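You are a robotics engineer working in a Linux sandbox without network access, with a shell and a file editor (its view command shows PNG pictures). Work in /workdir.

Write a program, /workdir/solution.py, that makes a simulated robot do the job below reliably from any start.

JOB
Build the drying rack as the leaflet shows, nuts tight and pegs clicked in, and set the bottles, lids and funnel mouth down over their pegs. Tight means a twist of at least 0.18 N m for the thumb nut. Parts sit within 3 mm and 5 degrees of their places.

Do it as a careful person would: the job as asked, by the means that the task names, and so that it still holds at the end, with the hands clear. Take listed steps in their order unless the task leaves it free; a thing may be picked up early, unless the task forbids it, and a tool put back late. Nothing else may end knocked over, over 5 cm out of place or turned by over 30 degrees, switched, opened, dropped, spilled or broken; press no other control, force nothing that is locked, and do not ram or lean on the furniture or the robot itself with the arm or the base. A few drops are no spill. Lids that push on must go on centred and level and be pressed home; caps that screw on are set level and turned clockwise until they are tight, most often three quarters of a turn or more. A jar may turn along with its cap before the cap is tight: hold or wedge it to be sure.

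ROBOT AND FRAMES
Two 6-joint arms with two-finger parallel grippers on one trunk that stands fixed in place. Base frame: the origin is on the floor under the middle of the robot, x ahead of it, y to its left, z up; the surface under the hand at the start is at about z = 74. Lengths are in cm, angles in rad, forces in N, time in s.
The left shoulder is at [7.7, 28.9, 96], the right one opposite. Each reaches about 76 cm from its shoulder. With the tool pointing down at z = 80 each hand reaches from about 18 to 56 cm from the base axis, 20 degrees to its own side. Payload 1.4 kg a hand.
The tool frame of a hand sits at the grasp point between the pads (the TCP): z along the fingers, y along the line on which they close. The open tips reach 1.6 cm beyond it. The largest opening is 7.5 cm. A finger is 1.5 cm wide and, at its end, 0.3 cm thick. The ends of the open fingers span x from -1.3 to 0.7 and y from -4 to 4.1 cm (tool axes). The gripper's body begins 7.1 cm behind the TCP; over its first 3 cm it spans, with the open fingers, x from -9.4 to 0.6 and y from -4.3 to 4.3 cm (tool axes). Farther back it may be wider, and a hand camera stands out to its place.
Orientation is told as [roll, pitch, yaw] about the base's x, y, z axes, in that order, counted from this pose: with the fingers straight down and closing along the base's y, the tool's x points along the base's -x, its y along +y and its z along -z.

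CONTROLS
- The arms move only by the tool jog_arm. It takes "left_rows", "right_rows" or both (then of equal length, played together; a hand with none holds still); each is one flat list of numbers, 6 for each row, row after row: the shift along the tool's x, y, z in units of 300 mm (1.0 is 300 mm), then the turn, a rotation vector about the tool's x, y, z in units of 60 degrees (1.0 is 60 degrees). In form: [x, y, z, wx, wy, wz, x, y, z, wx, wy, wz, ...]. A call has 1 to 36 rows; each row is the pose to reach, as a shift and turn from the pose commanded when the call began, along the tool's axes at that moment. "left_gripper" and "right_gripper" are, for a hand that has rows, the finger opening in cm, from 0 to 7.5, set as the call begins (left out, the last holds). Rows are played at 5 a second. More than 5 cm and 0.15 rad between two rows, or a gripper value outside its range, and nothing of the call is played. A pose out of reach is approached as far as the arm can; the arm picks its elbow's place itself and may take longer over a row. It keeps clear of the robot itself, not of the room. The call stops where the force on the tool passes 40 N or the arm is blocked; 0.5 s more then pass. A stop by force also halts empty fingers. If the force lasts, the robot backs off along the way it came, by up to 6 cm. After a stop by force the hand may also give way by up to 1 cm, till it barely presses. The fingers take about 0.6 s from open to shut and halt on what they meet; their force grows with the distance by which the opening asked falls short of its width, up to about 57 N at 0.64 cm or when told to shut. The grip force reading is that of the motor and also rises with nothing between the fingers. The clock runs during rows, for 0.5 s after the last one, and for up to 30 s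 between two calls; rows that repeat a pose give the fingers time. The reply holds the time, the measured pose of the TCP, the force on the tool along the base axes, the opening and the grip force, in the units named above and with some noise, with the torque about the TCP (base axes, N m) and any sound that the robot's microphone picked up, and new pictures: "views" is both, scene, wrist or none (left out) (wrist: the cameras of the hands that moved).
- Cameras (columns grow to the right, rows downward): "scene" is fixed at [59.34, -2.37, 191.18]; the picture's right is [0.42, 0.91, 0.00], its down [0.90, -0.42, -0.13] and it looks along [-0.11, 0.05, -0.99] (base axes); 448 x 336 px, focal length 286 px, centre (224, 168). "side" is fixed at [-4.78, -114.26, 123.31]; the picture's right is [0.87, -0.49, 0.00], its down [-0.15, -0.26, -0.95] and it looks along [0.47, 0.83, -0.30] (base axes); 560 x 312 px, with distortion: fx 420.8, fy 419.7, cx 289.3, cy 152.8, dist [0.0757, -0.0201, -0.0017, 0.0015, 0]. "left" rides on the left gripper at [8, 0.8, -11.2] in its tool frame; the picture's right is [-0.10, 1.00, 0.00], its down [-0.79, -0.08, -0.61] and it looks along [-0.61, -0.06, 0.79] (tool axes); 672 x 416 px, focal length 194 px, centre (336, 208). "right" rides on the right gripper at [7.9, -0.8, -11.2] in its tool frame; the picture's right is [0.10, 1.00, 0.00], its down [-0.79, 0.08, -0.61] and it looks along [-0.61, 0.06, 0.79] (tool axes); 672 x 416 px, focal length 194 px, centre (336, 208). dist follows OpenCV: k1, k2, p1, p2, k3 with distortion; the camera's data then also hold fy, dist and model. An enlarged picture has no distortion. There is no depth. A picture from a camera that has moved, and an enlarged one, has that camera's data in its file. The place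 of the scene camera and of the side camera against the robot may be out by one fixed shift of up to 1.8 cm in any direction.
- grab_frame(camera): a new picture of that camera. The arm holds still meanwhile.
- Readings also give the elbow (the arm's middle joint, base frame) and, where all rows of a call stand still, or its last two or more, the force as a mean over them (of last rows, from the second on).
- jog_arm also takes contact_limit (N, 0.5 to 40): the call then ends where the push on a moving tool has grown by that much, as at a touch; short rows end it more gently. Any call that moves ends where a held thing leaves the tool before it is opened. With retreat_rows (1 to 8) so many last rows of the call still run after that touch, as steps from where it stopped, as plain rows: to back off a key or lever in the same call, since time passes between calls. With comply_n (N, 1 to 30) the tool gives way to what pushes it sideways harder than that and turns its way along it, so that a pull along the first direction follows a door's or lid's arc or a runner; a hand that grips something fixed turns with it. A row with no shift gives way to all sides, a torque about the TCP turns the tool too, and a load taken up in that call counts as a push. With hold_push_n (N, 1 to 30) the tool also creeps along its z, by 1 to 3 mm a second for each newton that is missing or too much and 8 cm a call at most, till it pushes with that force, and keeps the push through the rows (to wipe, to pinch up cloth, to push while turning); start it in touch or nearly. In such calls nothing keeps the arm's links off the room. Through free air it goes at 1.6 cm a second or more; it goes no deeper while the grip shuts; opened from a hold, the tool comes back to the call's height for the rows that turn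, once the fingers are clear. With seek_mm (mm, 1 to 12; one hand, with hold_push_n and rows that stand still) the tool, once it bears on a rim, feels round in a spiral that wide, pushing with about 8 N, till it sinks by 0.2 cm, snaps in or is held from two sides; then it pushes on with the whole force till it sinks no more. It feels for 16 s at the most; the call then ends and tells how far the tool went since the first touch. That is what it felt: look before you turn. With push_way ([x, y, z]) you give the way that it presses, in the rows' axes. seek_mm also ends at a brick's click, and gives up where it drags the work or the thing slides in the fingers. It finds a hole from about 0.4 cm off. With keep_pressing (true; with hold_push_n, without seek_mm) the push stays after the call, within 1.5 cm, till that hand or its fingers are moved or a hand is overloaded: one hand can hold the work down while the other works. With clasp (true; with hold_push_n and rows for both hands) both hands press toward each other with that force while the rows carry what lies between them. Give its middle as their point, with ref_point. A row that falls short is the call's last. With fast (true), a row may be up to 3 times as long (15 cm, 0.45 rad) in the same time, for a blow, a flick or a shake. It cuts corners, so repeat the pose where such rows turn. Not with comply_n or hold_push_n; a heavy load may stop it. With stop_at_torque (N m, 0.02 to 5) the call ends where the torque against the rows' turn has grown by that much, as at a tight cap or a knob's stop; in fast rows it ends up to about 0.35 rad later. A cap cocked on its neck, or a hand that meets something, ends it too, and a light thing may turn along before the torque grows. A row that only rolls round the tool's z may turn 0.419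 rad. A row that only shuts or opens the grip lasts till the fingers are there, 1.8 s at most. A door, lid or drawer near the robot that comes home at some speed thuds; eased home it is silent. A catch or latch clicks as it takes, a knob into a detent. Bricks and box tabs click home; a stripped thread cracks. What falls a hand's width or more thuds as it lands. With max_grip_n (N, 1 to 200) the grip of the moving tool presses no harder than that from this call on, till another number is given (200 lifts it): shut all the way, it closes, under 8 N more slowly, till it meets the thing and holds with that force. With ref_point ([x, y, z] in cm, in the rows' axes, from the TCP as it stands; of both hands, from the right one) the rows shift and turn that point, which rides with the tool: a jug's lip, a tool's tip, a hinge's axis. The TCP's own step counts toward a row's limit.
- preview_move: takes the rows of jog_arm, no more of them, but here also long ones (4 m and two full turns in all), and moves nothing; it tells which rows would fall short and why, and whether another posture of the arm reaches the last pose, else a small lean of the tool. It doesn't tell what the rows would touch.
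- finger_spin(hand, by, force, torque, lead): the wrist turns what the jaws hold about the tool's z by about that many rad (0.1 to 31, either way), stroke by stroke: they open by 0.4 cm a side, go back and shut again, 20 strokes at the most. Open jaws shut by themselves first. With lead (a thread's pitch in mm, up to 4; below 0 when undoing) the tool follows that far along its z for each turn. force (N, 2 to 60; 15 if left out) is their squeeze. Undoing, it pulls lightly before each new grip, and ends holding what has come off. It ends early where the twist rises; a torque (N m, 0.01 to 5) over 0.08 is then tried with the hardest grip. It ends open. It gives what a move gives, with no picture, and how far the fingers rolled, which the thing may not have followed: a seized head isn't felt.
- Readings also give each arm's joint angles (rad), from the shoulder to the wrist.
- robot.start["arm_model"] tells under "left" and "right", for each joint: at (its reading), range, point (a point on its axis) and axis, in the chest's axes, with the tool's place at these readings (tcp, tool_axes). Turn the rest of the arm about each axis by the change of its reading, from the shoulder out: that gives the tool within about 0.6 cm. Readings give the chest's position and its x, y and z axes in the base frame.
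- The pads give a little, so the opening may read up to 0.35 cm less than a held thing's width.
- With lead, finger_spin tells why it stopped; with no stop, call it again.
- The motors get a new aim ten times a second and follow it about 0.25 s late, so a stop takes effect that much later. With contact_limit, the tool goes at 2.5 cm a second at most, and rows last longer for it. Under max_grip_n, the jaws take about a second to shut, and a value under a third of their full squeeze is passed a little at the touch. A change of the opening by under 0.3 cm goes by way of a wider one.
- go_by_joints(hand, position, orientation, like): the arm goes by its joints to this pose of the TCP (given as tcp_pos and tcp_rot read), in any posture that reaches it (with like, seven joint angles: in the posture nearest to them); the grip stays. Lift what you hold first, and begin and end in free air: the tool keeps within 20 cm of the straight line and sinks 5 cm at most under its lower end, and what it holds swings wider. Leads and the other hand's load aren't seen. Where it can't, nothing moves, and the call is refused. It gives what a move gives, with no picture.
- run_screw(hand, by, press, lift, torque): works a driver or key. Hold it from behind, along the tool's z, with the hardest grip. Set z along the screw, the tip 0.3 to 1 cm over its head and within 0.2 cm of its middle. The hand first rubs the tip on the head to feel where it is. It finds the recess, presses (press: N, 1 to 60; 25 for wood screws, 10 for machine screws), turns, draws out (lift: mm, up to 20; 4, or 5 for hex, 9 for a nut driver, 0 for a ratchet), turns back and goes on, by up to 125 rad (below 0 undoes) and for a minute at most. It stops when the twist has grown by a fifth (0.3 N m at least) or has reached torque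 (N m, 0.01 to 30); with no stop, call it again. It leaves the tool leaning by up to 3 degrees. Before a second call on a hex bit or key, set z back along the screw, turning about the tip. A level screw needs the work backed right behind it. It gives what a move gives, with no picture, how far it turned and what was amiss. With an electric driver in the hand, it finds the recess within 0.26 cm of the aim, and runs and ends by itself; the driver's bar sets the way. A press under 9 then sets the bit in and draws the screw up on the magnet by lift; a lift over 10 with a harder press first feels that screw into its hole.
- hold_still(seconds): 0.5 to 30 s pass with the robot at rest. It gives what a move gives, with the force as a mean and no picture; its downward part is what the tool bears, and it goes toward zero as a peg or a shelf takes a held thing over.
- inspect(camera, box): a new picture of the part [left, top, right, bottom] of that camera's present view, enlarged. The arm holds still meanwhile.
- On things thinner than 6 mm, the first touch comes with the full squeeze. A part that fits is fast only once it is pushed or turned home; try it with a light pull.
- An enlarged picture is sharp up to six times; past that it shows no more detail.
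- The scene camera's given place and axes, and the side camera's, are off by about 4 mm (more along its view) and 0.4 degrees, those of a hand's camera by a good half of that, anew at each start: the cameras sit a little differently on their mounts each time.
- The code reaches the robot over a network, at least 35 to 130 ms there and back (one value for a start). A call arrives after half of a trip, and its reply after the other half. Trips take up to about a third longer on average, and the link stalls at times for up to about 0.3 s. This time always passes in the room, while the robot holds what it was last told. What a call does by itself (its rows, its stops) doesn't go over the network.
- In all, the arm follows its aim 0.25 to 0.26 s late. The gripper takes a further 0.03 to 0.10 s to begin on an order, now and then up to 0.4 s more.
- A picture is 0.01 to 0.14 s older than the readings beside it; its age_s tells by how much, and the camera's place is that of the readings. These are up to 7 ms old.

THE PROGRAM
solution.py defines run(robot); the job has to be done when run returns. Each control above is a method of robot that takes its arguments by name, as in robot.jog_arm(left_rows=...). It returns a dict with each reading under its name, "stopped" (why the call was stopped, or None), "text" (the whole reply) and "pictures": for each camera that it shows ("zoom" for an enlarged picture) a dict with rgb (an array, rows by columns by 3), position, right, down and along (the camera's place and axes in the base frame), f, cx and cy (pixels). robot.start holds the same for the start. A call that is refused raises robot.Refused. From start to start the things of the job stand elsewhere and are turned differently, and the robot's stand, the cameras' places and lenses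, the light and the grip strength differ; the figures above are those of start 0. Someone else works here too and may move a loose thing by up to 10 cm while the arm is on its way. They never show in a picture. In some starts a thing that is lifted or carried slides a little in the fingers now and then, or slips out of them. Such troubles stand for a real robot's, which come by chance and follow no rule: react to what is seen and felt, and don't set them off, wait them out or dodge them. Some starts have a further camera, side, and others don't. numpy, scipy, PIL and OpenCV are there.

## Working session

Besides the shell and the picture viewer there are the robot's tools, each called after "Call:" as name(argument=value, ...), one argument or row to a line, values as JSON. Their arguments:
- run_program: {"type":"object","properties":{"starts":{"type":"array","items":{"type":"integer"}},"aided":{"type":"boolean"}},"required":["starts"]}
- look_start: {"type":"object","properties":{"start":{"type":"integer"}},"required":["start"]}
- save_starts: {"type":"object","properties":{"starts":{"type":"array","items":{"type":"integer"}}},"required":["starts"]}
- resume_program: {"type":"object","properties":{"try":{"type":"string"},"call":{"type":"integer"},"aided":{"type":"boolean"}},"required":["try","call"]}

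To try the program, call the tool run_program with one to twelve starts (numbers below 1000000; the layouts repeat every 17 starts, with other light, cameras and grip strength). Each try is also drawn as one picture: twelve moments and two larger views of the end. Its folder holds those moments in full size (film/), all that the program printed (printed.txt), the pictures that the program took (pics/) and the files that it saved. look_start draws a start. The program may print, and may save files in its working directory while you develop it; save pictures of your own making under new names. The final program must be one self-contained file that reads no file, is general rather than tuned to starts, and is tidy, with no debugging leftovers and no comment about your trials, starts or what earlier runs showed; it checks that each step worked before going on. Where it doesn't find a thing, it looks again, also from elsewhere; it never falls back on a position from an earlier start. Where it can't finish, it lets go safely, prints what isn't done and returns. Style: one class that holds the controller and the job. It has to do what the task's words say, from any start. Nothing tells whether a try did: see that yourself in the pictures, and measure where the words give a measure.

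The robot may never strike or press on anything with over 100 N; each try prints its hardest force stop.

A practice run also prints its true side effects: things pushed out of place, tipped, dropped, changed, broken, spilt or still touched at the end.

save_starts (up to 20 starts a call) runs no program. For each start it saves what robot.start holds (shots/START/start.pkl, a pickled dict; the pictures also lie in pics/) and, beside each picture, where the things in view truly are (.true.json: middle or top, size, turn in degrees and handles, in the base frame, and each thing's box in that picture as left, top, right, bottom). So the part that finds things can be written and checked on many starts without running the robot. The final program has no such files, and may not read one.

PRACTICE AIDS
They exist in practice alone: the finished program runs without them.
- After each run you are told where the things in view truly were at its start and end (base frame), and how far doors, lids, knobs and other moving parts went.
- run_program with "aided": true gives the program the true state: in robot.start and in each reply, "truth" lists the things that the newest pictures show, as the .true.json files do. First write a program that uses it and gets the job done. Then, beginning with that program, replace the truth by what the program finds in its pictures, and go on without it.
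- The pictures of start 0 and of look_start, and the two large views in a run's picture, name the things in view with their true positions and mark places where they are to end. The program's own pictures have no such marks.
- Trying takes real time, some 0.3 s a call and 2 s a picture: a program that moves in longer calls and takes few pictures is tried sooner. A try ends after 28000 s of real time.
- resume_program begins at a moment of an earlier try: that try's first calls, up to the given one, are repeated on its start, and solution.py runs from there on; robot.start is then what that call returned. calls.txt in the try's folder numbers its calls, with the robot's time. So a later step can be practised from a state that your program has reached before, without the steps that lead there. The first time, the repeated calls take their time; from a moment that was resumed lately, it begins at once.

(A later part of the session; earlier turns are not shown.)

```bash
cd /workdir; cat src/80_job*
```

```text
    # ------------------------------------------------------------------ the steps of the job

    def bring(self, kind, place, height):
        """Brings a part to a height over a place in the deck's frame. Gives its arm, and the place as it is spun."""
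        arm, goal = self.fetch(kind, self.deck.pose @ place)
        self.travel(arm, self.holding(arm, raised(goal, height)))
        return arm, invert(self.deck.pose) @ goal

    def seat(self):
        """The deck's pose on the pan's studs, its row of four holes away from the robot."""
        return raised(self.pan.pose, DECK_HEIGHT) @ level(0, 0, 0, np.pi * (self.pan.pose[0, 1] < 0))

    def sight_pan(self, view, shift):
        """Where a picture shows the pan, which is in doubt by a shift. None if it shows too little of it."""
        doubt = swung(spread(shift, 0.02 * shift), view.eye, self.pan.pose)
        fit = self.locate(self.pan, self.pan.pose, doubt, [view], 5)
        self.show(view, self.pan, fit, "pan")
        if fit.points > 30 and (fit.score < 0.25 or np.linalg.norm((fit.pose - self.pan.pose)[:2, 3]) > 0.9):
            raise Mishap("the pan is not where it was")
        return level(*fit.pose[:2, 3], TABLE, yaw_of(fit.pose)) if fit.points > 30 else None

    def mount_deck(self):
        """Lays the deck on the pan's studs. It hides them on the way, so the empty hand looks at the pan first."""
        deck, pan, move = self.deck, self.pan, self.choose([self.deck], self.seat())
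        if move.cost < np.inf:
            over = raised(self.seat(), 8.0) @ move.grasp
            tools = frame(np.outer([7, 5, 3, 0], unit(over[:3, 0] * [1, 1, 0]))) @ over
            self.reach_in(move.arm, tools[np.argmax(np.minimum(self.joints_for(move.arm, tools)[1], 0.05))], move.width + NARROW)
            seen = self.sight_pan(self.look(move.arm), 0.3)
            self.move_rack(np.eye(4) if seen is None else seen @ invert(pan.pose))
        arm, _ = self.fetch("deck", self.seat())
        self.sight_pan(self.look(None, carry(pan.pose, SHAPES["pan"].corners * 1.2)), 0.3)
        self.travel(arm, self.holding(arm, raised(self.seat(), 5.0)))
        for yaw in np.array([0, 0.6, -0.6, 1.2, -1.2]) * DEG:
            goal = self.seat() @ level(0, 0, 0, yaw)
            self.gauge(arm)
            self.settle(arm, self.holding(arm, raised(goal, 3.0)))
            self.gauge(arm)
            if self.tap_in(arm, goal, 2.4, 1.95, 9, 9):
                self.gauge(arm)
                self.log("found at", deck.pose[:2, 3], np.degrees(yaw_of(deck.pose)), pan.pose[:2, 3], np.degrees(yaw_of(pan.pose)))
                self.log("ends", carry(invert(goal) @ deck.pose, STUD_HOLES)[:, 2])
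                if carry(invert(goal) @ deck.pose, STUD_HOLES)[:, 2].max() < 2.15:
                    break
        else:
            raise Mishap("the deck did not find its studs")
        deck.home = goal = level(*deck.pose[:2, 3], goal[2, 3], yaw_of(deck.pose))
        for height in (1.2, 0.0):
            self.slide(arm, self.holding(arm, raised(goal, height)), 3.0, push=(deck.grip[:3, 3], 3, 3))
        self.log("down", difference(self.tool(arm) @ deck.grip, self.seat()) * [1, 1, 1, 57, 57, 57])
        self.release(arm)
        deck.pose, view = self.seat(), self.look(arm)
        fits = [self.locate(thing, thing.pose, swung(spread(0.25, 0.006), view.eye, pan.pose), [view], 5) for thing in (deck, pan)]
        self.log("seated", [(round(fit.score, 2), fit.points) for fit in fits], difference(fits[0].pose, fits[1].pose))
        if min(fit.score for fit in fits) < 0.3 or np.linalg.norm((fits[0].pose - fits[1].pose)[:2, 3]) > 0.7:
            raise Mishap("the deck is not seated")
        return deck

    def start_nut(self, place):
        """Sets a thumb nut on a stud."""
        arm, place = self.bring("nut", place, 4.5)
        nut = arm.held
        if not any(self.tap_in(arm, self.line_up(arm, place, heights), 1.2, 0.77, 7, 8) for heights in ((3.0, 1.7), (1.9,))):
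            raise Mishap("the nut did not find its stud")
        nut.home = self.deck.pose @ place
        self.release(arm)
        if self.survey_part(arm, nut, place)[0] > 0.4:
            raise Mishap("the nut does not sit on its stud")
        nut.state, nut.turned = "started", 0.0
        return nut

    def widest_stroke(self, nut, goal):
        """The arm and the grasp that can turn a nut farthest, with the nut's first and last spin."""
        relief, strokes = self.relief(nut), []
        grasps, widths, tilts, drawbacks = self.grasps("nut")
        for arm in self.arms.values():
            costs, poses = self.stances(arm, "nut", goal, grasps, widths, relief, NARROW, 48)
            for grasp, drawback, row in zip(grasps, drawbacks, np.roll(costs, 24, 1)):
                edges = np.flatnonzero(np.diff(np.r_[0, row < 2.2, 0])).reshape(-1, 2)
                strokes += [Record(arm=arm, grasp=grasp, first=yaw_of(poses[end - 25]), span=(end - 1 - begin) * 7.5 * DEG,
                                   drawback=drawback + row[begin:end].mean()) for begin, end in edges]
        if not strokes:
            raise Mishap("the nut is out of reach")
        return max(strokes, key=lambda stroke: stroke.span - stroke.drawback)

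    def tighten(self, nut, place):
        """Screws a nut down stroke by stroke, at last in small steps, till it resists with well over the twist asked for."""
        stroke = self.widest_stroke(nut, self.deck.pose @ place)
        arm, middle, unseen, twist = stroke.arm, stroke.span / 2, np.inf, 0.0
        self.log("stroke", arm.name, np.degrees(stroke.span), stroke.grasp[:3, 2:].T)

        def tools(angles, lift=0.0):
            centre = (self.deck.pose @ place)[:3, 3] + (max(NUT_REST - PITCH * nut.turned / (2 * np.pi), 0) + lift) * UP
            return frame(centre, turn(np.multiply.outer(stroke.first - angles, UP))) @ stroke.grasp

        def swing(start, end, **options):
            angles = np.linspace(start, end, 2 + int(abs(end - start) / 0.15))[1:]
            return self.follow(arm, self.joints_for(arm, tools(angles))[0], **options)

        while twist < TIGHT:
            if nut.turned > 2.5 * FREE_RUN:
                raise Failed("a nut does not get tight")
            if unseen > 9:
                self.reach_in(arm, tools(middle, 3.0), nut.width + 1.6)
                self.sight_rack([self.look(arm), self.close_up(arm, nut, 4.0)])
                self.slide(arm, tools(middle), 6.0)
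                swing(middle, 0.0, rest=1)
                unseen = 0.0
            self.settle(arm, tools(0.0))
            self.fingers(arm, 0.0)
            if abs(arm.gap - nut.width) > 0.5:
                nut.state = "loose"
                raise Mishap("the nut is not on its stud")
            angle, twist = np.clip(FREE_RUN - nut.turned, 0.1, stroke.span), 0.0
            if not swing(0.0, angle, push=([0, 0, 1], 2, 2), stop_at_torque=0.4):
                angle, unseen = (0.3 - difference(self.tool(arm), tools(0.0))[5]) % (2 * np.pi) - 0.3, np.inf
            while angle < stroke.span - 0.1 and twist < TIGHT and arm.gap > nut.width - 0.5:
                step = 0.2 if arm.moment[2] < 0.2 else 0.08
                push = 4 + 14 * np.clip(arm.moment[2], 0, TIGHT)  # it keeps the pan from turning along
                swing(angle, angle + step, push=([0, 0, 1], push, push), rest=1)
                angle, twist = angle + step, arm.moment[2]
                self.log("twist", np.degrees(nut.turned + angle), arm.moment, arm.gap)
            nut.turned, unseen = nut.turned + max(angle, 0.5), unseen + angle
            self.log("stroked", arm.gap, np.degrees(nut.turned), arm.moment, arm.force)
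            self.relax(arm)
            self.fingers(arm, nut.width + 1.6)
            if unseen > 9 or twist >= TIGHT:
                swing(angle, middle)
                self.rise(arm, 3.0)
            else:
                swing(angle, 0.0, rest=1)
        return arm

    def fit_nut(self, place):
        nut = next((thing for thing in self.things if thing.state == "started"), None) or self.start_nut(place)
        arm = self.tighten(nut, place)
        nut.pose = self.deck.pose @ place
        if self.survey_part(arm, nut, place)[1] > 0.45:
            raise Mishap("the nut is not down")
        return nut

    def fit_peg(self, kind, place):
        """Sets a peg in a hole and presses it till it clicks."""
        arm, place = self.bring(kind, place, 4.5)
        peg = arm.held
        if not any(self.tap_in(arm, self.line_up(arm, place, heights), 1.0, 0.5, 6, 14) for heights in ((3.0, 1.5), (1.7,))):
            raise Mishap("the peg did not find its hole")
        peg.home = self.deck.pose @ place
        for force in (13, 19, 26):
            if "snap" not in self.heard:
                self.slide(arm, self.holding(arm, self.deck.pose @ place), 2.0, push=(peg.grip[:3, 3], 6, force), rest=2)
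                self.log("pressed", force, difference(self.tool(arm) @ peg.grip, self.deck.pose @ place) * [1, 1, 1, 57, 57, 57], self.heard)
        self.release(arm)
        peg.pose = self.deck.pose @ place
        if "snap" not in self.heard and self.survey_part(arm, peg, place)[1] > 0.15:
            peg.pose = self.flipped(kind, peg.pose) if kind == "short peg" else peg.pose  # its ends are easily mixed up
            raise Mishap("the peg did not click")
        return peg

    def fit_cover(self, kind, place):
        """Sets a bottle, a lid or the funnel mouth down over a peg."""
        for astray in ASTRAY:
            arm, spun = self.bring(kind, place, COVERS[kind] + 2.5)
            cover, goal = arm.held, self.line_up(arm, spun, (COVERS[kind] + 1.2, 1.2))
            self.settle(arm, self.holding(arm, raised(goal, 0.08)), 0.06)
            self.log("set down", difference(self.tool(arm) @ cover.grip, goal) * [1, 1, 1, 57, 57, 57])
            self.release(arm)
            aside, above, lean = self.survey_part(arm, cover, spun)
            if aside < astray and above < 0.6 and lean < 4 * DEG:
                return cover
        raise Mishap(f"the {kind} does not sit right")

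    @staticmethod
    def place(step):
        """Where a step's part belongs, in the deck's frame."""
        kind, hole = STEPS[step]
        return frame(np.array(hole) - ("peg" in kind) * UP)

    def install(self, step):
        """Does one step of the leaflet."""
        kind, place = STEPS[step][0], self.place(step)
        if kind == "deck":
            thing = self.mount_deck()
        elif kind == "nut":
            thing = self.fit_nut(place)
        elif kind in COVERS:
            thing = self.fit_cover(kind, place)
        else:
            thing = self.fit_peg(kind, place)
        thing.state, self.done[step], self.shunned = "placed", thing, []

    def open_steps(self):
        return [step for step in range(len(STEPS)) if step not in self.done or self.done[step].state != "placed"]

    def clear_hands(self):
        """Puts back what a hand still holds, and takes both hands away from the table."""
        for arm in self.arms.values():
            if arm.held is not None and not self.grips(arm):
                arm.held = None
            thing = arm.held
            if thing is not None:
                thing.returns += 1
                if thing.returns > 2 or np.linalg.norm((self.tool(arm) @ thing.grip - thing.home)[:3, 3]) < 1.2:
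                    self.release(arm)
                else:
                    self.rise(arm, 3.0)
                    self.put_down(arm, thing.home)
            elif self.tool(arm)[2, 3] < TABLE + 14:
                self.fingers(arm, arm.gap + NARROW)
                self.rise(arm, 4.0)
        for arm in self.arms.values():
            self.park(arm)

    def work(self):
        """Does the job. After a mishap it clears its hands, looks everything over and goes on from there."""
        mishaps, unsure, inspected = Counter(), False, False
        try:
            while True:
                step = min(self.open_steps(), default=None)
                try:
                    if unsure:
                        self.clear_hands()
                        if self.deck is not None:
                            self.take_stock(step)
                        unsure = False
                    elif self.deck is None:
                        self.survey()
                    elif step is not None:
                        self.log("STEP", step, STEPS[step][0])
                        self.install(step)
                        self.save(str(step))
                        inspected = False
                    elif not inspected:
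                        unsure = inspected = True
                    else:
                        break
                except Mishap as mishap:
                    self.log("MISHAP", mishap)
                    mishaps[step], unsure = mishaps[step] + 1, True
                    self.shunned += self.tried[-1:]
                    if step == 0 and mishaps[step] % 3 == 0:  # the first survey itself may have been wrong
                        self.deck = None
                    if mishaps[step] > 7:
                        raise Failed(mishap) from mishap
        except (Failed, self.robot.Refused) as error:
            print(f"Stopped: {error}. Not done:", ", ".join(STEPS[step][0] for step in self.open_steps()))
        for _ in range(4):
            with suppress(Mishap, self.robot.Refused):
                self.clear_hands()
                break
```

```bash
cd /workdir; cat src/70_hand*
```

```text
    # ------------------------------------------------------------------ measuring from close by

    def close_up(self, arm, thing, margin, more=()):
        """An enlarged picture of a thing, with a margin round it and more points in it."""
        points = np.vstack([carry(thing.pose, SHAPES[thing.kind].corners[::5])] + list(more))
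        return self.look(arm, (points[:, None] + margin * np.vstack([np.eye(3), -np.eye(3)])).reshape(-1, 3))

    def fit_closely(self, thing, guess, doubt, view):
        """Fits a part to a close-up, the more loosely the larger it is."""
        return self.locate(thing, guess, doubt, [view], 5, np.clip(0.016 * SHAPES[thing.kind].radius, 0.015, 0.035), 0.6)

    @staticmethod
    def refit(thing, pose):
        """Gives a thing a new pose, which for a round part leaves its spin about its axis as it was."""
        between = pose[:3, :3].T @ thing.pose[:3, :3]
        spin = np.arctan2(between[1, 0] - between[0, 1], between[0, 0] + between[1, 1])
        thing.pose = pose if thing.kind == "deck" else pose @ level(0, 0, 0, spin)

    def floor_under(self, thing, point):
        return point[2] - self.headroom(frame(point), np.zeros((1, 3)), self.relief(thing, thing.pose), (0,))[0]

    def examine(self, arm, thing, shift):
        """Measures a resting part from close by. Tells whether it is about where it was thought to be."""
        view = self.close_up(arm, thing, 1.0 + 2 * shift)
        if thing.kind == "deck":
            fit = self.locate(thing, thing.pose, spread(shift, 0.01, 0.15, 0.02), [view], 5)
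        else:
            fit = self.fit_closely(thing, thing.pose, spread(shift, 0.07, 0.2), view)
            if thing.kind == "short peg" and abs(fit.pose[:3, 2] @ unit((fit.pose - view.eye)[:3, 3])) < 0.65 > fit.pose[2, 2]:
                fit, other = (self.fit_closely(thing, pose, spread(0.2, 0.07), view) for pose in (fit.pose, self.flipped(thing.kind, fit.pose)))
                self.log("flip", self.merit(fit), self.merit(other))
                fit = other if self.merit(other) > self.merit(fit) + 0.04 else fit
            elif fit.pose[2, 2] > np.cos(7 * DEG):
                middle = carry(fit.pose, BULGES[thing.kind] * UP)
                floor = self.floor_under(thing, middle)
                guess = level(middle[0], middle[1], floor if abs(floor - fit.pose[2, 3]) < 0.45 else fit.pose[2, 3])
                upright = self.fit_closely(thing, guess, spread(0.2, 0.004, 0.1), view)
                fit = upright if upright.score > fit.score - 0.05 else fit
        self.show(view, thing, fit, "examine")
        if self.merit(fit) < CLOSE[thing.kind]:
            return False
        self.refit(thing, fit.pose)
        return True

    def grips(self, arm):
        """Whether the fingers still have the part between them."""
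        return arm.gap > arm.held.width - 0.55

    def gauge(self, arm, view=None):
        """Measures how the held part sits in the fingers."""
        thing, tool = arm.held, self.tool(arm)
        if not self.grips(arm):
            raise Mishap(f"the {thing.kind} slipped out")
        thing.pose = tool @ thing.grip
        view = view or self.close_up(arm, thing, 1.2)
        axes = np.kron(np.eye(2), tool[:3, :3])
        for slip in (1, 4):
            doubt = np.diag(np.square([0.12 * slip, 0.08, 0.12 * slip, 0.02, 0.035 * slip, 0.02]))
            fit = self.fit_closely(thing, thing.pose, swung(axes @ doubt @ axes.T, tool, thing.pose), view)
            self.show(view, thing, fit, "gauge")
            if self.merit(fit) > CLOSE[thing.kind]:
                self.refit(thing, fit.pose)
                thing.grip = invert(tool) @ thing.pose
                return

    def sight_rack(self, views):
        """Moves the rack and all that is on it to where a hand's camera sees it from its present posture."""
        deck = self.deck
        guess = level(*deck.pose[:2, 3], TABLE + DECK_HEIGHT, yaw_of(deck.pose))
        for shift, yaw in ((0.3, 0.01), (0.7, 0.02), (1.5, 0.08)):
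            doubt = swung(spread(0.2, 0.01), views[0].eye, guess) + spread(shift, 0, 0, yaw)
            fit = self.locate(deck, guess, doubt, views, 5, riders=self.riders(deck))
            self.show(views[-1], deck, fit, "rack")
            if self.merit(fit) > 0.3:
                self.move_rack(fit.pose @ invert(deck.pose))
                return
        raise Mishap("the rack is not where it was")

    def survey_part(self, arm, thing, place):
        """Measures a part on the rack, and gives how far it is from a place: aside, above and leaning."""
        views = [self.look(arm), self.close_up(arm, thing, 1.8)]
        self.sight_rack(views)
        fit = self.fit_closely(thing, thing.pose, spread(0.15, 0.03, 0.2), views[1])
        self.show(views[1], thing, fit, "check")
        if self.merit(fit) < 0.8 * CLOSE[thing.kind]:
            raise Mishap(f"the {thing.kind} is not where it was put")
        self.refit(thing, fit.pose)
        miss = invert(self.deck.pose @ place) @ thing.pose
        self.log("sits", thing.kind, miss[:3, 3], np.degrees(miss[:2, 2]))
        middle = carry(miss, SHAPES[thing.kind].middle)
        self.log("middle", middle, (self.deck.pose @ place)[:2, :2] @ middle[:2])
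        return np.linalg.norm(middle[:2]), miss[2, 3], np.arctan2(np.linalg.norm(miss[:2, 2]), miss[2, 2])

    # ------------------------------------------------------------------ taking and putting

    def carried_points(self, arm):
        """Points on a hand and on what it holds, in the tool's frame."""
        points = [BODY_POINTS, self.both_fingers(np.vstack([TIP_POINTS[::3], ROOT_POINTS]), max(arm.gap, 4))]
        if arm.held is not None:
            points += [carry(arm.held.grip, skin(piece, 2.0)) for piece in SHAPES[arm.held.kind].pieces]
        return np.vstack(points)

    def travel(self, arm, goal, grip=None):
        """Goes up, across over everything and down to a pose of the tool."""
        relief, points = {2.0: np.maximum(self.relief(arm.held)[2.0], TABLE + 6.5)}, self.carried_points(arm)
        ends, columns, ways = (self.tool(arm), goal), [], []
        for pose in ends:
            joints, room = self.joints_for(arm, frame(np.arange(0, 25, 1.5)[:, None] * UP) @ pose)
            columns.append(joints[:max(1, np.argmin(np.r_[room, -1] > 0.01))])
        for lift, fold in itertools.product((-99, 0, 3, 6, 9, 12, 16, 21), (0.0, 0.5, 1.0)):
            top = min(pose[2, 3] for pose in ends) + lift
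            up, down = (joints[:1 + max(0, int((top - pose[2, 3]) / 1.5))] for joints, pose in zip(columns, ends))
            shares = np.linspace(0, 1, 25)[1:-1, None]
            across = up[-1] + shares * (down[-1] - up[-1])
            across[:, 1:4] += fold * np.sin(np.pi * shares) * (PARKED - across)[:, 1:4]
            spare = self.headroom(self.tool(arm, across), points, relief, (2.0,))[0].min()
            ways.append((min(spare, 2.0), -len(ways), np.vstack([up[1:], across, down[::-1]])))
            if spare >= 2.0:
                break
        spare, _, path = max(ways, key=lambda way: way[:2])
        self.log("travel", arm.name, len(ways), round(spare, 1), np.degrees(path[-1]).round())
        self.follow(arm, path, grip=grip, rest=4)

    def park(self, arm):
        joints = PARKED * [SIDE[arm.name], 1, 1, 1, 1, 1]
        if np.abs(arm.joints - joints).max() > 0.1:
            self.travel(arm, self.tool(arm, joints))

    def reach_in(self, arm, goal, grip=None):
        """Travels to a pose once the other arm is out of the way."""
        self.park(next(other for other in self.arms.values() if other is not arm))
        self.travel(arm, goal, grip)

    def rise(self, arm, height):
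        """Goes straight up into free air."""
        self.slide(arm, raised(self.tool(arm), height), 6.0, rest=2)
        if arm.adrift:
            self.anchor(arm)

    @staticmethod
    def height_over(thing, tool):
        """How far the hand must rise from this pose for its fingertips to be above a thing."""
        top = carry(thing.pose, SHAPES[thing.kind].corners)[:, 2].max()
        return max(3.0, top + 1.5 - carry(tool, TIP_POINTS)[:, 2].min())

    @staticmethod
    def holding(arm, pose):
        """The tool's pose that puts the held part at pose."""
        return pose @ invert(arm.held.grip)

    def surround(self, arm, thing, grasp):
        """Lowers the open fingers round a part, and does so once more if they come to rest too high or too low."""
        lift = 0.0
        for _ in range(3):
            self.slide(arm, raised(thing.pose @ grasp, lift + 0.6), 6.0, rest=2)
            self.examine(arm, thing, 0.1)
            self.settle(arm, raised(thing.pose @ grasp, lift))
            miss = (thing.pose @ grasp - self.tool(arm))[:3, 3]
            self.log("at grasp", miss)
            if np.abs(miss).max() < 0.18:
                return
            lift += 0.6 * np.clip(miss[2], -0.3, 0.5)
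            self.slide(arm, raised(thing.pose @ grasp, 1.8))
        raise Mishap(f"the hand is kept off the {thing.kind}")

    def pick(self, move):
        """Takes a part up, unless it lies so far off that the move must be planned anew."""
        thing, arm = move.thing, move.arm
        thing.pose = move.start
        over = self.height_over(thing, thing.pose @ move.grasp)
        self.reach_in(arm, raised(thing.pose @ move.grasp, over), move.width + move.play)
        if not self.examine(arm, thing, 0.35):
            self.empty_places.append((thing.kind, thing.pose[:3, 3]))
            raise Mishap(f"the {thing.kind} is not where it was")
        relief = self.relief(thing, thing.pose)
        planned, found = self.strain(arm, np.array([move.start, thing.pose]) @ move.grasp, np.full(2, move.width), relief, move.play, 3.5)
        if found > planned + 0.7 or np.linalg.norm((thing.pose - move.start)[:3, 3]) > 1.2:
            return
        self.slide(arm, raised(thing.pose @ move.grasp, over - 0.7))
        self.surround(arm, thing, move.grasp)
        thing.grip, thing.width = invert(self.tool(arm)) @ thing.pose, move.width
        thing.home, thing.returns = thing.pose, 0
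        for squeeze in (8, 200):
            self.fingers(arm, 0.0, squeeze)
            self.log("shut", arm.gap, move.width)
            if abs(arm.gap - move.width + 0.05) > 0.5:
                self.fingers(arm, move.width + move.play)
                raise Mishap(f"the fingers missed the {thing.kind}")
        arm.held = thing
        self.rise(arm, 3.5)
        self.gauge(arm)

    def relax(self, arm):
        """Takes the push off the hand where it is."""
        arm.lean = np.zeros(6)
        self.follow(arm, [arm.joints])

    def release(self, arm):
        """Opens the fingers and goes straight up till they are clear of the part."""
        thing = arm.held
        self.relax(arm)
        thing.pose, arm.held = self.tool(arm) @ thing.grip, None
        for gap in (arm.gap + 0.08, thing.width + NARROW):
            self.fingers(arm, gap)
        self.rise(arm, self.height_over(thing, self.tool(arm)))

    def put_down(self, arm, pose):
        """Puts the held part on the table."""
        thing = arm.held
        self.travel(arm, self.holding(arm, raised(pose, 3.0)))
        self.gauge(arm)
        self.slide(arm, self.holding(arm, raised(pose, 0.45)), 6.0, rest=1)
        self.slide(arm, self.holding(arm, raised(pose, -0.1)), 2.0, push=(thing.grip[:3, 3], 0, 1.2), rest=1)
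        self.log("set down", difference(self.tool(arm) @ thing.grip, pose) * [1, 1, 1, 57, 57, 57])
        self.release(arm)
        thing.pose = pose

    def fetch(self, kind, goal):
        """Takes up a part so that it can go to a goal, gripping it anew on the way if need be.

        Gives the arm that holds it, and the goal with the spin that suits this arm.
        """
        for _ in range(14):
            holder = next((arm for arm in self.arms.values() if arm.held), None)
            loose = [thing for thing in self.things if thing.kind == kind and thing.state == "loose"]
            loose = [thing for thing in loose if np.linalg.norm(thing.pose[:3, 3] - goal[:3, 3]) < 3] or loose
            if not loose:
                raise Mishap(f"no {kind} was found")
            move = self.choose([holder.held] if holder else loose, goal, holder)
            if move.cost > STRAINED and holder is None:
                move = self.make_room(loose, goal, move.cost) or move
            if move.cost == np.inf:
                raise Mishap(f"no {kind} is within reach")
            self.log("move", move.thing.kind, move.arm.name, round(move.cost, 1), "final" if move.final else move.end[:3, 2:].T,
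                     move.thing.pose[:3, 3], move.grasp[:3, 2:].T)
            if holder is None:
                self.tried.append(move)
                self.pick(move)
                if move.arm.held and move.thing.kind != kind:
                    self.put_down(move.arm, move.end)
            elif move.final:
                return holder, move.end
            else:
                self.put_down(holder, move.end)
        raise Mishap(f"the {kind} could not be gripped well")

    def line_up(self, arm, place, heights):
        """Lowers the held part over a place in the deck's frame, measuring both at each height. Gives the goal."""
        thing = arm.held
        for height in heights:
            self.slide(arm, self.holding(arm, raised(self.deck.pose @ place, height)), 6.0, rest=3)
            thing.pose = self.tool(arm) @ thing.grip
            views = [self.look(arm), self.close_up(arm, thing, 1.5, [(self.deck.pose @ place)[:3, 3]])]
            self.gauge(arm, views[1])
            self.sight_rack(views)
            self.log("miss", height, difference(raised(self.deck.pose @ place, height), thing.pose) * [1, 1, 1, 57, 57, 57])
        return self.deck.pose @ place

    def tap_in(self, arm, goal, entry, sunk, tap, press):
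        """Taps the held part down in widening circles on the rim of its place, with a press after each, till it sinks in."""
        thing, aim, self.heard = arm.held, raised(goal, entry), ""
        for count, radius in enumerate((0.08, 0.18, 0.28, 0.2, 0.38, 0.48)):
            offsets = np.vstack([np.zeros((0 if count else 4, 3)), circle(12 if radius < 0.2 else 18) * radius, np.zeros((4, 3))])
            pushes = np.r_[np.resize([tap, -2.0], len(offsets) - 2), tap, press]
            commands = self.joints_for(arm, self.holding(arm, frame(offsets) @ aim))[0]
            lead = self.bands(arm, commands[0]) * [1, 0, 0, 0, 1, 1] + np.eye(6)[0] * YAW_PLAY  # the taps shake the others loose
            commands += lead * np.sign(np.diff(commands, axis=0, prepend=[arm.joints + np.eye(6)[0] * arm.play]))
            self.play(arm, commands + pushes[:, None] * self.torques(arm, commands[0], thing.grip[:3, 3]) / STIFFNESS)
            arm.lean = np.zeros(6)
            thing.pose = self.tool(arm) @ thing.grip
            miss = (thing.pose - goal)[:3, 3]
            self.log("tapped", radius, difference(thing.pose, goal) * [1, 1, 1, 57, 57, 57])
            if miss[2] < sunk or "snap" in self.heard:
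                return True
            aim = frame(np.clip(miss, -0.3, 0.3) * [-0.5, -0.5, 0]) @ aim
        return False
```

```bash
cd /workdir; cat src/30_arm*; cat src/10_head*
```

```text
    # ------------------------------------------------------------------ kinematics

    @staticmethod
    def joint_frames(hand, joints):
        """The frames of the six joints and, last, of the tool. Works on stacks of postures."""
        joints = np.asarray(joints, float)
        pose, frames = frame([6, 30 * SIDE[hand], 96]), []
        for index, axis in enumerate(JOINT_AXES):
            link = frame(np.broadcast_to(LINKS[index], joints.shape[:-1] + (3,)))
            a, b = (axis + 1) % 3, (axis + 2) % 3
            link[..., a, a] = link[..., b, b] = np.cos(joints[..., index])
            link[..., b, a] = np.sin(joints[..., index])
            link[..., a, b] = -link[..., b, a]
            pose = pose @ link
            frames.append(pose)
        return frames + [pose @ FLANGE]

    def forward(self, hand, joints):
        return self.joint_frames(hand, joints)[-1]

    @staticmethod
    def inverse(hand, tool):
        """The joint angles that give tool poses, and how far these keep from the joints' ends."""
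        wrist = (tool @ invert(FLANGE))[..., :3, 3] - [6, 30 * SIDE[hand], 96]
        yaw = np.arctan2(wrist[..., 1], wrist[..., 0])
        cos, sin = np.cos(yaw), np.sin(yaw)
        x, y, z = (tool[..., :3, index] for index in range(3))
        swing = np.arcsin(np.clip(cos * z[..., 1] - sin * z[..., 0], -1, 1))
        pitch = np.arctan2(-z[..., 2], cos * z[..., 0] + sin * z[..., 1])
        normal = np.stack([np.sin(pitch) * cos, np.sin(pitch) * sin, np.cos(pitch)], -1)
        roll = np.arctan2((y * normal).sum(-1), -(x * normal).sum(-1))
        out = np.hypot(wrist[..., 0], wrist[..., 1]) - LINKS[1, 0] - LINKS[4, 0] * np.cos(pitch)
        high = wrist[..., 2] + LINKS[4, 0] * np.sin(pitch)
        upper, lower = np.linalg.norm(LINKS[2:4], axis=1)
        bend = np.arccos(np.clip((out ** 2 + high ** 2 - upper ** 2 - lower ** 2) / (2 * upper * lower), -1, 1))
        shoulder = np.arctan2(out, high) - np.arctan2(lower * np.sin(bend), upper + lower * np.cos(bend))
        elbow = bend - np.arctan2(LINKS[3, 0], LINKS[3, 2])
        joints = np.stack([yaw, shoulder, elbow, pitch - shoulder - elbow, swing, roll], -1)
        return joints, np.minimum(joints - JOINT_LOW, JOINT_HIGH - joints).min(-1)

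    def jacobian(self, hand, joints, point):
        """Shift (cm) of a point given in the tool's frame, and the tool's turn, per rad of each joint."""
        frames = self.joint_frames(hand, joints)
        axes = np.array([frames[index][:3, axis] for index, axis in enumerate(JOINT_AXES)])
        levers = carry(frames[6], point) - np.array([pose[:3, 3] for pose in frames[:6]])
        return np.hstack([np.cross(axes, levers), axes]).T

    def loads(self, hand, joints):
        """The torque of the arm's own weight on each joint."""
        frames = self.joint_frames(hand, joints)
        origins = [pose[..., :3, 3] for pose in frames]
        middles = [(origins[index] + origins[index + 1]) / 2 for index in range(5)]
        middles.append(carry(frames[5], [7, 0, 0]))
        torques = []
        for index, axis in enumerate(JOINT_AXES):
            moment = sum(LINK_MASSES[k] * (middles[k] - origins[index]) for k in range(index, 6))
            torques.append((np.cross(moment, -0.0981 * UP) * frames[index][..., :3, axis]).sum(-1))
        return np.stack(torques, -1)

    def true_joints(self, arm, joints):
        return joints + arm.offsets + FLEX * self.loads(arm.name, joints) + np.eye(6)[0] * arm.play

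    @staticmethod
    def footing(arm):
        """What takes an arm from where it is told to stand to where it truly stands."""
        foot = frame([6, 30 * SIDE[arm.name], 96])
        return nudged(foot, arm.base + BASE_TILT) @ invert(foot)

    def tool(self, arm, joints=None):
        """Where the tool truly is, now or at these joint readings."""
        return self.footing(arm) @ self.forward(arm.name, self.true_joints(arm, arm.joints if joints is None else joints))

    def joints_for(self, arm, tool):
        """The joint readings at which the tool truly has these poses, and their room to the ends."""
        joints, room = self.inverse(arm.name, invert(self.footing(arm)) @ tool)
        joints = joints - arm.offsets - FLEX * self.loads(arm.name, joints)
        return joints, np.minimum(room + 0.05, np.minimum(joints - JOINT_LOW, JOINT_HIGH - joints).min(-1))

    # ------------------------------------------------------------------ motion

    def note_joints(self, arm, joints):
        arm.play = np.clip(arm.play - (joints[0] - arm.joints[0]), -YAW_PLAY, YAW_PLAY)
        arm.joints = joints

    def read(self, reply):
        """Takes in the readings of a reply."""
        self.reply = reply if "time_s" in reply else self.reply
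        self.heard += "".join(line for line in reply["text"].lower().splitlines() if "heard" in line)
        for name, arm in self.arms.items():
            if name + "_tcp_pos" in reply:
                rotation = Rotation.from_euler("xyz", reply[name + "_tcp_rot"]).as_matrix() @ FINGERS_DOWN
                self.note_joints(arm, self.inverse(name, frame(reply[name + "_tcp_pos"], rotation))[0])
                arm.gap, arm.angles = reply[name + "_finger_gap"], reply[name + "_joint angles"]
                arm.force = np.array(reply[name + "_ft_force"])
                arm.moment = np.array(reply[name + "_moment"])
        return reply

    def play(self, arm, commands, grip=None, **options):
        """Sends joint commands, one a row, as rows of jog_arm. Tells whether all of them ran."""
        commands = np.clip(np.atleast_2d(commands), JOINT_LOW, JOINT_HIGH)
        poses = self.forward(arm.name, np.vstack([arm.command, commands]))
        steps = difference(poses[1:], poses[:-1])
        pieces = np.ceil(np.maximum(np.linalg.norm(steps[:, :3], axis=1) / 4.8,
                                    np.linalg.norm(steps[:, 3:], axis=1) / 0.144) + 1e-6).astype(int)
        commands = np.vstack([np.linspace(a, b, count + 1)[1:] for a, b, count
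                              in zip(np.vstack([arm.command, commands]), commands, pieces)])
        if grip is not None:
            options[arm.name + "_gripper"] = float(np.clip(grip, 0, 7.5))
        while len(commands):
            poses = invert(self.forward(arm.name, arm.command)) @ self.forward(arm.name, commands[:36])
            rows = difference(poses, np.eye(4))
            far = np.flatnonzero(np.linalg.norm(rows[:, 3:], axis=1) > 2.7)
            rows = rows[:far[0]] if len(far) else rows
            options[arm.name + "_rows"] = (rows / np.repeat([30, 60 * DEG], 3)).ravel().tolist()
            reply = self.read(self.robot.jog_arm(**options))
            arm.command, commands = commands[len(rows) - 1], commands[len(rows):]
            if reply["stopped"] or "out of reach" in reply["text"]:
                self.log("STOP", reply["stopped"], "|", [line for line in reply["text"].splitlines() if "reach" in line or "stop" in line])
                arm.command, arm.lean, arm.adrift = arm.joints.copy(), np.zeros(6), True
                if "stop_at_torque" in options:
                    return False
                raise Mishap(reply["stopped"] or "a pose was out of reach")
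        return True

    def bands(self, arm, joints):
        """By how much friction makes each joint trail its command."""
        return DEAD_BAND + LOAD_BAND * np.abs(self.loads(arm.name, joints)) + arm.drag

    def follow(self, arm, path, speed=20.0, grip=None, rest=0, push=None, **options):
        """Moves through postures, easing in and out, with the command led ahead of the friction.

        Where it rests at the end, it learns from its miss what the robot holds as commanded, and the friction.
        Push is a point on the tool and the downward forces there at the start and the end, in N.
        """
        path = np.vstack([arm.joints, path])
        dense = np.vstack([path[:1]] + [np.linspace(a, b, 7)[1:] for a, b in zip(path, path[1:])])
        poses = self.forward(arm.name, dense)
        steps = difference(poses[1:], poses[:-1])
        clock = np.r_[0, np.cumsum(1e-6 + np.maximum(np.linalg.norm(steps[:, :3], axis=1) / speed,
                                                     np.linalg.norm(steps[:, 3:], axis=1) / 0.68))]
        ramp = min(0.5, clock[-1])
        times = np.linspace(0, clock[-1] + ramp, int(np.ceil((clock[-1] + ramp) * 5)) + 1)[1:]
        done = (times ** 2 - np.maximum(times - ramp, 0) ** 2 - np.maximum(times - clock[-1], 0) ** 2) / (2 * ramp)
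        wanted = np.stack([np.interp(done, clock, dense[:, index]) for index in range(6)], 1)
        commands, turning_point, lean = [], arm.joints.copy(), arm.lean.copy()
        for joints, band in zip(wanted, self.bands(arm, wanted)):
            moved = np.abs(joints - turning_point) > 0.035 * DEG
            lean = np.where(moved, np.sign(joints - turning_point), lean)
            turning_point = np.where(moved, joints, turning_point)
            commands.append(joints + lean * band)
        commands = np.array(commands + commands[-1:] * rest)
        if push is not None:
            forces = np.interp(np.arange(1, len(commands) + 1), [0, max(1, len(commands) - 1)], push[1:])
            for command, force in zip(commands, forces):
                command += force * self.torques(arm, command, push[0]) / STIFFNESS
        if not self.play(arm, commands, grip, **options):
            return False
        arm.lean = lean
        if push is None and rest:
            miss = np.clip(wanted[-1] - arm.joints, -0.7 * DEG, 0.7 * DEG) * (np.abs(path[-1] - path[0]) > 0.5 * DEG)
            self.log("~", arm.name, speed, rest, np.degrees([wanted[-1] - arm.joints, path[-1] - path[0], 0 * arm.drag, arm.drag, wanted[-1]]).ravel(), lean)
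            arm.command, arm.drag = arm.command - 0.22 * miss, arm.drag + 0.08 * miss * lean
        return True

    def line(self, arm, goal, start=None):
        """The postures on a straight way of the tool."""
        start = self.tool(arm) if start is None else start
        step = difference(goal, start)
        count = 1 + int(np.linalg.norm(step[:3]) / 1.5 + np.linalg.norm(step[3:]) / 0.15)
        path = self.joints_for(arm, nudged(start, np.arange(1, count + 1)[:, None] / count * step))[0]
        shift = path[-1, 0] - arm.joints[0] - arm.play
        path[:, 0] -= -np.sign(shift) * YAW_PLAY if abs(shift) > 0.035 * DEG else arm.play
        return path

    def slide(self, arm, goal, speed=8.0, **options):
        return self.follow(arm, self.line(arm, goal), speed, **options)

    def settle(self, arm, goal, within=0.08):
        """Goes straight to a goal in free air. The wrist, which sticks least, then trims the place of what the hand holds."""
        path, point = self.line(arm, goal), np.zeros(3) if arm.held is None else arm.held.grip[:3, 3]
        self.follow(arm, path, 6.0, rest=1)
        for _ in range(3):
            miss = carry(goal - self.tool(arm), point) * [1, 1, 0.5]
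            self.log("trim", miss)
            if np.linalg.norm(miss[:2]) < within:
                break
            slopes, step = self.jacobian(arm.name, arm.joints, point)[:3, 3:5] * [[1], [1], [0.5]], np.zeros(6)
            step[3:5] = np.clip(np.linalg.lstsq(slopes, miss, rcond=None)[0], -1.2 * DEG, 1.2 * DEG)
            arm.lean = np.sign(step) * (np.abs(step) > 0.1 * DEG)
            path[-1, 3:5] = (arm.joints + step + 0.8 * arm.lean * self.bands(arm, arm.joints))[3:5]
            self.play(arm, [path[-1]] * 2)

    def torques(self, arm, joints, point):
        """The joints' torques with which a point on the tool presses down with 1 N."""
        return -self.jacobian(arm.name, joints, point)[2] / 100

    def fingers(self, arm, gap, squeeze=200):
        self.play(arm, [arm.command] * 2, gap, max_grip_n=squeeze)

    def anchor(self, arm):
        """Makes the pose that the robot holds as commanded known again. Only in free air."""
        tool = self.forward(arm.name, arm.joints)
        angles = Rotation.from_matrix(tool[:3, :3] @ FINGERS_DOWN).as_euler("xyz")
        command = arm.joints.copy()
        try:
            self.read(self.robot.go_by_joints(hand=arm.name, position=tool[:3, 3].tolist(), orientation=angles.tolist(),
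                                              like=arm.angles))
        except self.robot.Refused:
            return
        arm.command, arm.lean, arm.adrift = command, np.zeros(6), False

"""Builds the drying rack with two soft arms and puts the bottles, funnel and lids on it.

Lengths are in cm and angles in rad. Poses are 4 x 4 matrices in the base frame. A round part's
frame has its origin in the end that is to point down, and its z along the part.
"""
import itertools
from collections import Counter
from contextlib import suppress
from types import SimpleNamespace as Record

import cv2
import numpy as np
from numpy.linalg import inv as invert
from scipy.optimize import least_squares
from scipy.spatial import ConvexHull
from scipy.spatial.transform import Rotation

DEG = np.pi / 180
UP = np.array([0.0, 0.0, 1.0])
TABLE = 74.0
CELL = 0.25
DICE = np.random.default_rng(0).standard_normal((600, 6)) * np.linspace(0, 1.4, 600)[:, None]
GRID = np.stack(np.meshgrid(np.arange(12, 88, CELL), np.arange(-78, 78, CELL), indexing="ij"), -1)

# The arms. Joints are counted alike on both: yaw, shoulder, elbow, wrist pitch, wrist yaw, roll.
SIDE = {"left": 1.0, "right": -1.0}
LINKS = np.array([[0, 0, 0], [2, 0, 0], [0, 0, 26.4], [24.5, 0, 6], [7.4, 0, 0], [0, 0, 0]], float)
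JOINT_AXES = (2, 1, 1, 1, 2, 0)
JOINT_LOW = np.array([-1.9, -1.53, -1.06, -1.535, -1.535, -2.055])
JOINT_HIGH = np.array([1.9, 2.05, 1.48, 1.535, 1.535, 2.055])
FLANGE = np.array([[0, 0, 1, 16.63], [0, 1, 0, 0], [-1, 0, 0, -4.4], [0, 0, 0, 1]], float)
FINGERS_DOWN = np.diag([-1.0, 1.0, -1.0])
LINK_MASSES = (0.0, 1.24, 0.85, 0.46, 0.35, 0.65)  # kg
STIFFNESS = np.array([80.0, 80.0, 80.0, 20.0, 20.0, 9.0])  # N m / rad
DEAD_BAND = np.array([0.23, 0.22, 0.24, 0.38, 0.34, 0.32]) * DEG  # of an unloaded joint, from its friction
LOAD_BAND = 0.06 * DEG  # added to that per N m
FLEX = np.array([0.0, 0.05, 0.1, 0.6, 0.6, 0.0]) * DEG  # unread bending per N m
YAW_PLAY = 0.16 * DEG  # unread backlash of the first joint, to either side
BASE_TILT = np.array([0, 0, 0, 0, -0.8 * DEG, 0])
PARKED = np.array([1.15, -0.25, 0.35, 1.25, 0.0, 0.0])
# From where a hand looks the table over: ahead of and beside the pan, height, yaw outward and tilt.
STATIONS = ((-19, 44, 95, 10, 0), (-5, 38, 94, 45, 25), (1, 34, 94, 0, 25), (-6, 28, 95, -65, 15), (-5, 18, 94, -20, 25),
            (-12, 14, 94, 45, 20), (-20, 16, 96, -15, 0))
CAMERAS = {"left": [7.96, 0.78, -11.21, -0.496, -0.548, 1.602], "right": [7.94, -0.79, -11.16, -0.533, -0.484, 1.415]}
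```

```bash
cd /workdir; for n in 35 42 54 55; do echo "== $n"; grep -n 'STEP\|MISHAP' runs/045_start$n/out.txt | head -16 | tr '\n' ';' | cut -c1-700; echo; done
```

```text
== 35
102:[68s #70] STEP 0 deck;139:[163s #104] STEP 1 nut;294:[525s #290] STEP 2 nut;435:[859s #464] STEP 3 long peg;466:[912s #489] STEP 4 long peg;496:[958s #514] STEP 5 long peg;528:[999s #537] STEP 6 long peg;529:[999s #537] MISHAP no long peg is within reach;581:[1071s #607] STEP 6 long peg;582:[1071s #607] MISHAP no long peg is within reach;616:[1161s #674] STEP 6 long peg;617:[1161s #674] MISHAP no long peg is within reach;650:[1251s #741] STEP 6 long peg;651:[1251s #741] MISHAP no long peg is within reach;696:[1321s #808] STEP 6 long peg;727:[1394s #833] MISHAP stopped in row 7 (right hand): the arm was blocked (hand on something outside); the commanded pose is now the measured one;

== 42
63:[69s #70] STEP 0 deck;101:[172s #106] STEP 1 nut;254:[532s #296] STEP 2 nut;389:[871s #464] STEP 3 long peg;420:[918s #489] STEP 4 long peg;453:[975s #517] STEP 5 long peg;483:[1022s #542] STEP 6 long peg;514:[1068s #568] STEP 7 short peg;547:[1119s #595] STEP 8 short peg;578:[1167s #619] STEP 9 short peg;624:[1244s #653] MISHAP the fingers missed the short peg;680:[1316s #724] STEP 9 short peg;723:[1396s #756] MISHAP stopped in row 4 (left hand): the arm was blocked; the commanded pose is now the measured one;727:[1405s #759] MISHAP stopped in row 25 (left hand): the held thing left the tool; the commanded pose is now the measured one;770:[1481s #831] STEP 9 short peg;805:[1554s #851] MI

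== 54
66:[73s #70] STEP 0 deck;100:[148s #98] STEP 1 nut;282:[575s #319] STEP 2 nut;287:[584s #321] MISHAP the nut is not where it was;329:[653s #387] STEP 2 nut;496:[1060s #584] STEP 3 long peg;527:[1111s #609] STEP 4 long peg;556:[1156s #632] STEP 5 long peg;585:[1202s #653] MISHAP stopped in row 3 (right hand): the arm was blocked; the commanded pose is now the measured one;628:[1294s #731] STEP 5 long peg;654:[1343s #750] MISHAP stopped in row 3 (right hand): the arm was blocked; the commanded pose is now the measured one;697:[1432s #828] STEP 5 long peg;728:[1495s #854] STEP 6 long peg;758:[1542s #879] STEP 7 short peg;789:[1590s #903] STEP 8 short peg;821:[1642s #929] STEP 9 short peg;

== 55
102:[69s #70] STEP 0 deck;137:[142s #99] STEP 1 nut;287:[511s #279] STEP 2 nut;429:[854s #454] STEP 3 long peg;462:[908s #481] STEP 4 long peg;491:[951s #504] STEP 5 long peg;521:[992s #528] STEP 6 long peg;551:[1032s #552] STEP 7 short peg;583:[1078s #580] STEP 8 short peg;615:[1124s #605] STEP 9 short peg;713:[1289s #675] MISHAP stopped in row 4 (right hand): the arm was blocked; the commanded pose is now the measured one;746:[1360s #748] STEP 9 short peg;764:[1396s #760] MISHAP stopped in row 10 (left hand): the held thing left the tool; the commanded pose is now the measured one;799:[1464s #828] STEP 9 short peg;845:[1583s #862] MISHAP the peg did not find its hole;884:[1663s #939] STEP 
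```

```bash
cd /workdir; F='True \[\| False \[\|still there\|~\|travel\|trim\|again\|SAVED'; sed -n 696,735p runs/045_start35/out.txt | grep -v "$F" | cut -c1-210; echo ======; sed -n 680,728p runs/045_start42/out.txt | grep -v "$F" | cut -c1-210
```

```text
[1321s #808] STEP 6 long peg
[1321s #808] move long peg right 6.9 final [ 47.74 -47.38 75.49] [[ 0.97 0. -0.26] [-1.33 0. 5.32]]
[1356s #810] (66) examine long peg score 0.43 73 moved [-0.11 0.01 0.16 -0.26 -0.14 1.7 ]
[1358s #813] (67) examine long peg score 0.41 87 moved [ 0.01 0.03 -0.13 -3.12 1.11 -0.85]
[1362s #817] at grasp [ 0.07 -0.09 -0.03]
[1364s #818] shut 0.67 0.86
[1365s #819] shut 0.67 0.86
[1367s #821] (68) gauge long peg score 0.45 63 moved [ 0.01 -0.01 0.04 -1.35 0.65 -1.95]
[1367s #821] move long peg right 0.4 final [ 47.63 -47.26 78.99] [[ 0.95 -0.01 -0.3 ] [-1.17 0.05 5.27]]
[1377s #825] (69) gauge long peg score 0.43 62 moved [-0.1 -0.06 0.03 -0.74 0.45 0.01]
[1377s #825] (70) rack deck score 0.54 457 moved [-0.21 -0.01 -0.15 -0.18 0.62 0.04]
[1377s #825] miss 3.0 [-0.02 0.1 -0.04 0.75 -0.17 0.19]
[1379s #828] (71) gauge long peg score 0.43 62 moved [-0.19 -0.03 0.04 -0.25 2.13 -0.15]
[1379s #828] (72) rack deck score 0.49 421 moved [ 0. -0.04 0.03 0.17 -0.15 0.22]
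[1379s #828] miss 1.5 [ 0.27 0.17 -0.02 0.87 -2.59 -0.02]
[1389s #830] tapped 0.08 [-0.43 -0.2 0.05 0.11 0.55 0.19]
[1390s #831] pressed 13 [-0.25 -0.06 -0.16 0.18 -1.01 -0.06] 
[1392s #832] pressed 19 [-0.46 0.01 -0.48 0.49 -0.15 0.19] 
[1394s #833] STOP stopped in row 7 (right hand): the arm was blocked (hand on something outside); the commanded pose is now the measured one | ['stops so far: 1', 'stopped in row 7 (right hand): the arm was blo
[1394s #833] MISHAP stopped in row 7 (right hand): the arm was blocked (hand on something outside); the commanded pose is now the measured one
======
[1316s #724] STEP 9 short peg
[1316s #724] move short peg left 3.6 final [35.66 3.25 75.17] [[ 0.87 0. -0.5 ] [-1.03 0. 3.62]]
[1346s #727] unsteady [0.11 0.13 0.02]
[1347s #729] flip 0.355 0.229
[1347s #729] (90) examine short peg score 0.46 86 moved [ 0.16 -0.05 -0.4 0.33 0.09 -0.04]
[1347s #729] move short peg left 6.5 final [35.83 3.2 74.77] [[ 0.87 0. -0.5 ] [-1.03 0. 3.62]]
[1356s #731] flip 0.339 0.225
[1356s #731] (91) examine short peg score 0.44 87 moved [-0.11 -0.02 0.08 -1.16 -0.51 0.11]
[1359s #734] flip 0.344 0.217
[1359s #734] (92) examine short peg score 0.44 89 moved [ 0.09 0.05 -0.02 -0.37 -0.01 -0.13]
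[1364s #738] at grasp [-0.02 0.09 -0.27]
[1366s #741] flip 0.354 0.218
[1366s #741] (93) examine short peg score 0.46 86 moved [ 0.01 -0.02 0.02 0.29 -0.3 0.12]
[1369s #743] at grasp [-0.04 -0.05 0.04]
[1371s #744] shut 0.72 0.84
[1372s #745] shut 0.72 0.84
[1374s #747] (94) gauge short peg score 0.53 84 moved [-0.03 0.17 0.09 -0.39 -0.02 3.66]
[1374s #747] move short peg left 0.3 final [35.86 3.29 78.41] [[ 0.86 0.03 -0.5 ] [-0.88 -0.09 3.65]]
[1383s #751] (95) gauge short peg score 0.46 84 moved [-0.04 0.06 0.01 -0.07 -0.74 -0.07]
[1383s #751] (96) rack deck score 0.51 559 moved [ 0.01 0.06 -0.1 0.09 0.07 -0.04]
[1383s #751] miss 3.0 [ 0.25 0.12 -0.01 -0.09 0.57 0.47]
[1386s #754] (97) gauge short peg score 0.49 85 moved [-0.02 0.02 0.01 -0.45 -0.39 -0.04]
[1386s #754] (98) rack deck score 0.55 505 moved [ 0.03 -0.03 -0.01 -0.06 0.01 -0.02]
[1386s #754] miss 1.5 [ 0.2 -0.13 0.17 0.06 0.18 0.09]
[1396s #756] STOP stopped in row 4 (left hand): the arm was blocked; the commanded pose is now the measured one | ['stops so far: 1', 'stopped in row 4 (left hand): the arm was blocked; the commanded pose is no
[1396s #756] MISHAP stopped in row 4 (left hand): the arm was blocked; the commanded pose is now the measured one
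[1405s #759] STOP stopped in row 25 (left hand): the held thing left the tool; the commanded pose is now the measured one | ['stops so far: 1', 'stopped in row 25 (left hand): the held thing left the tool; the 
[1405s #759] MISHAP stopped in row 25 (left hand): the held thing left the tool; the commanded pose is now the measured one
```

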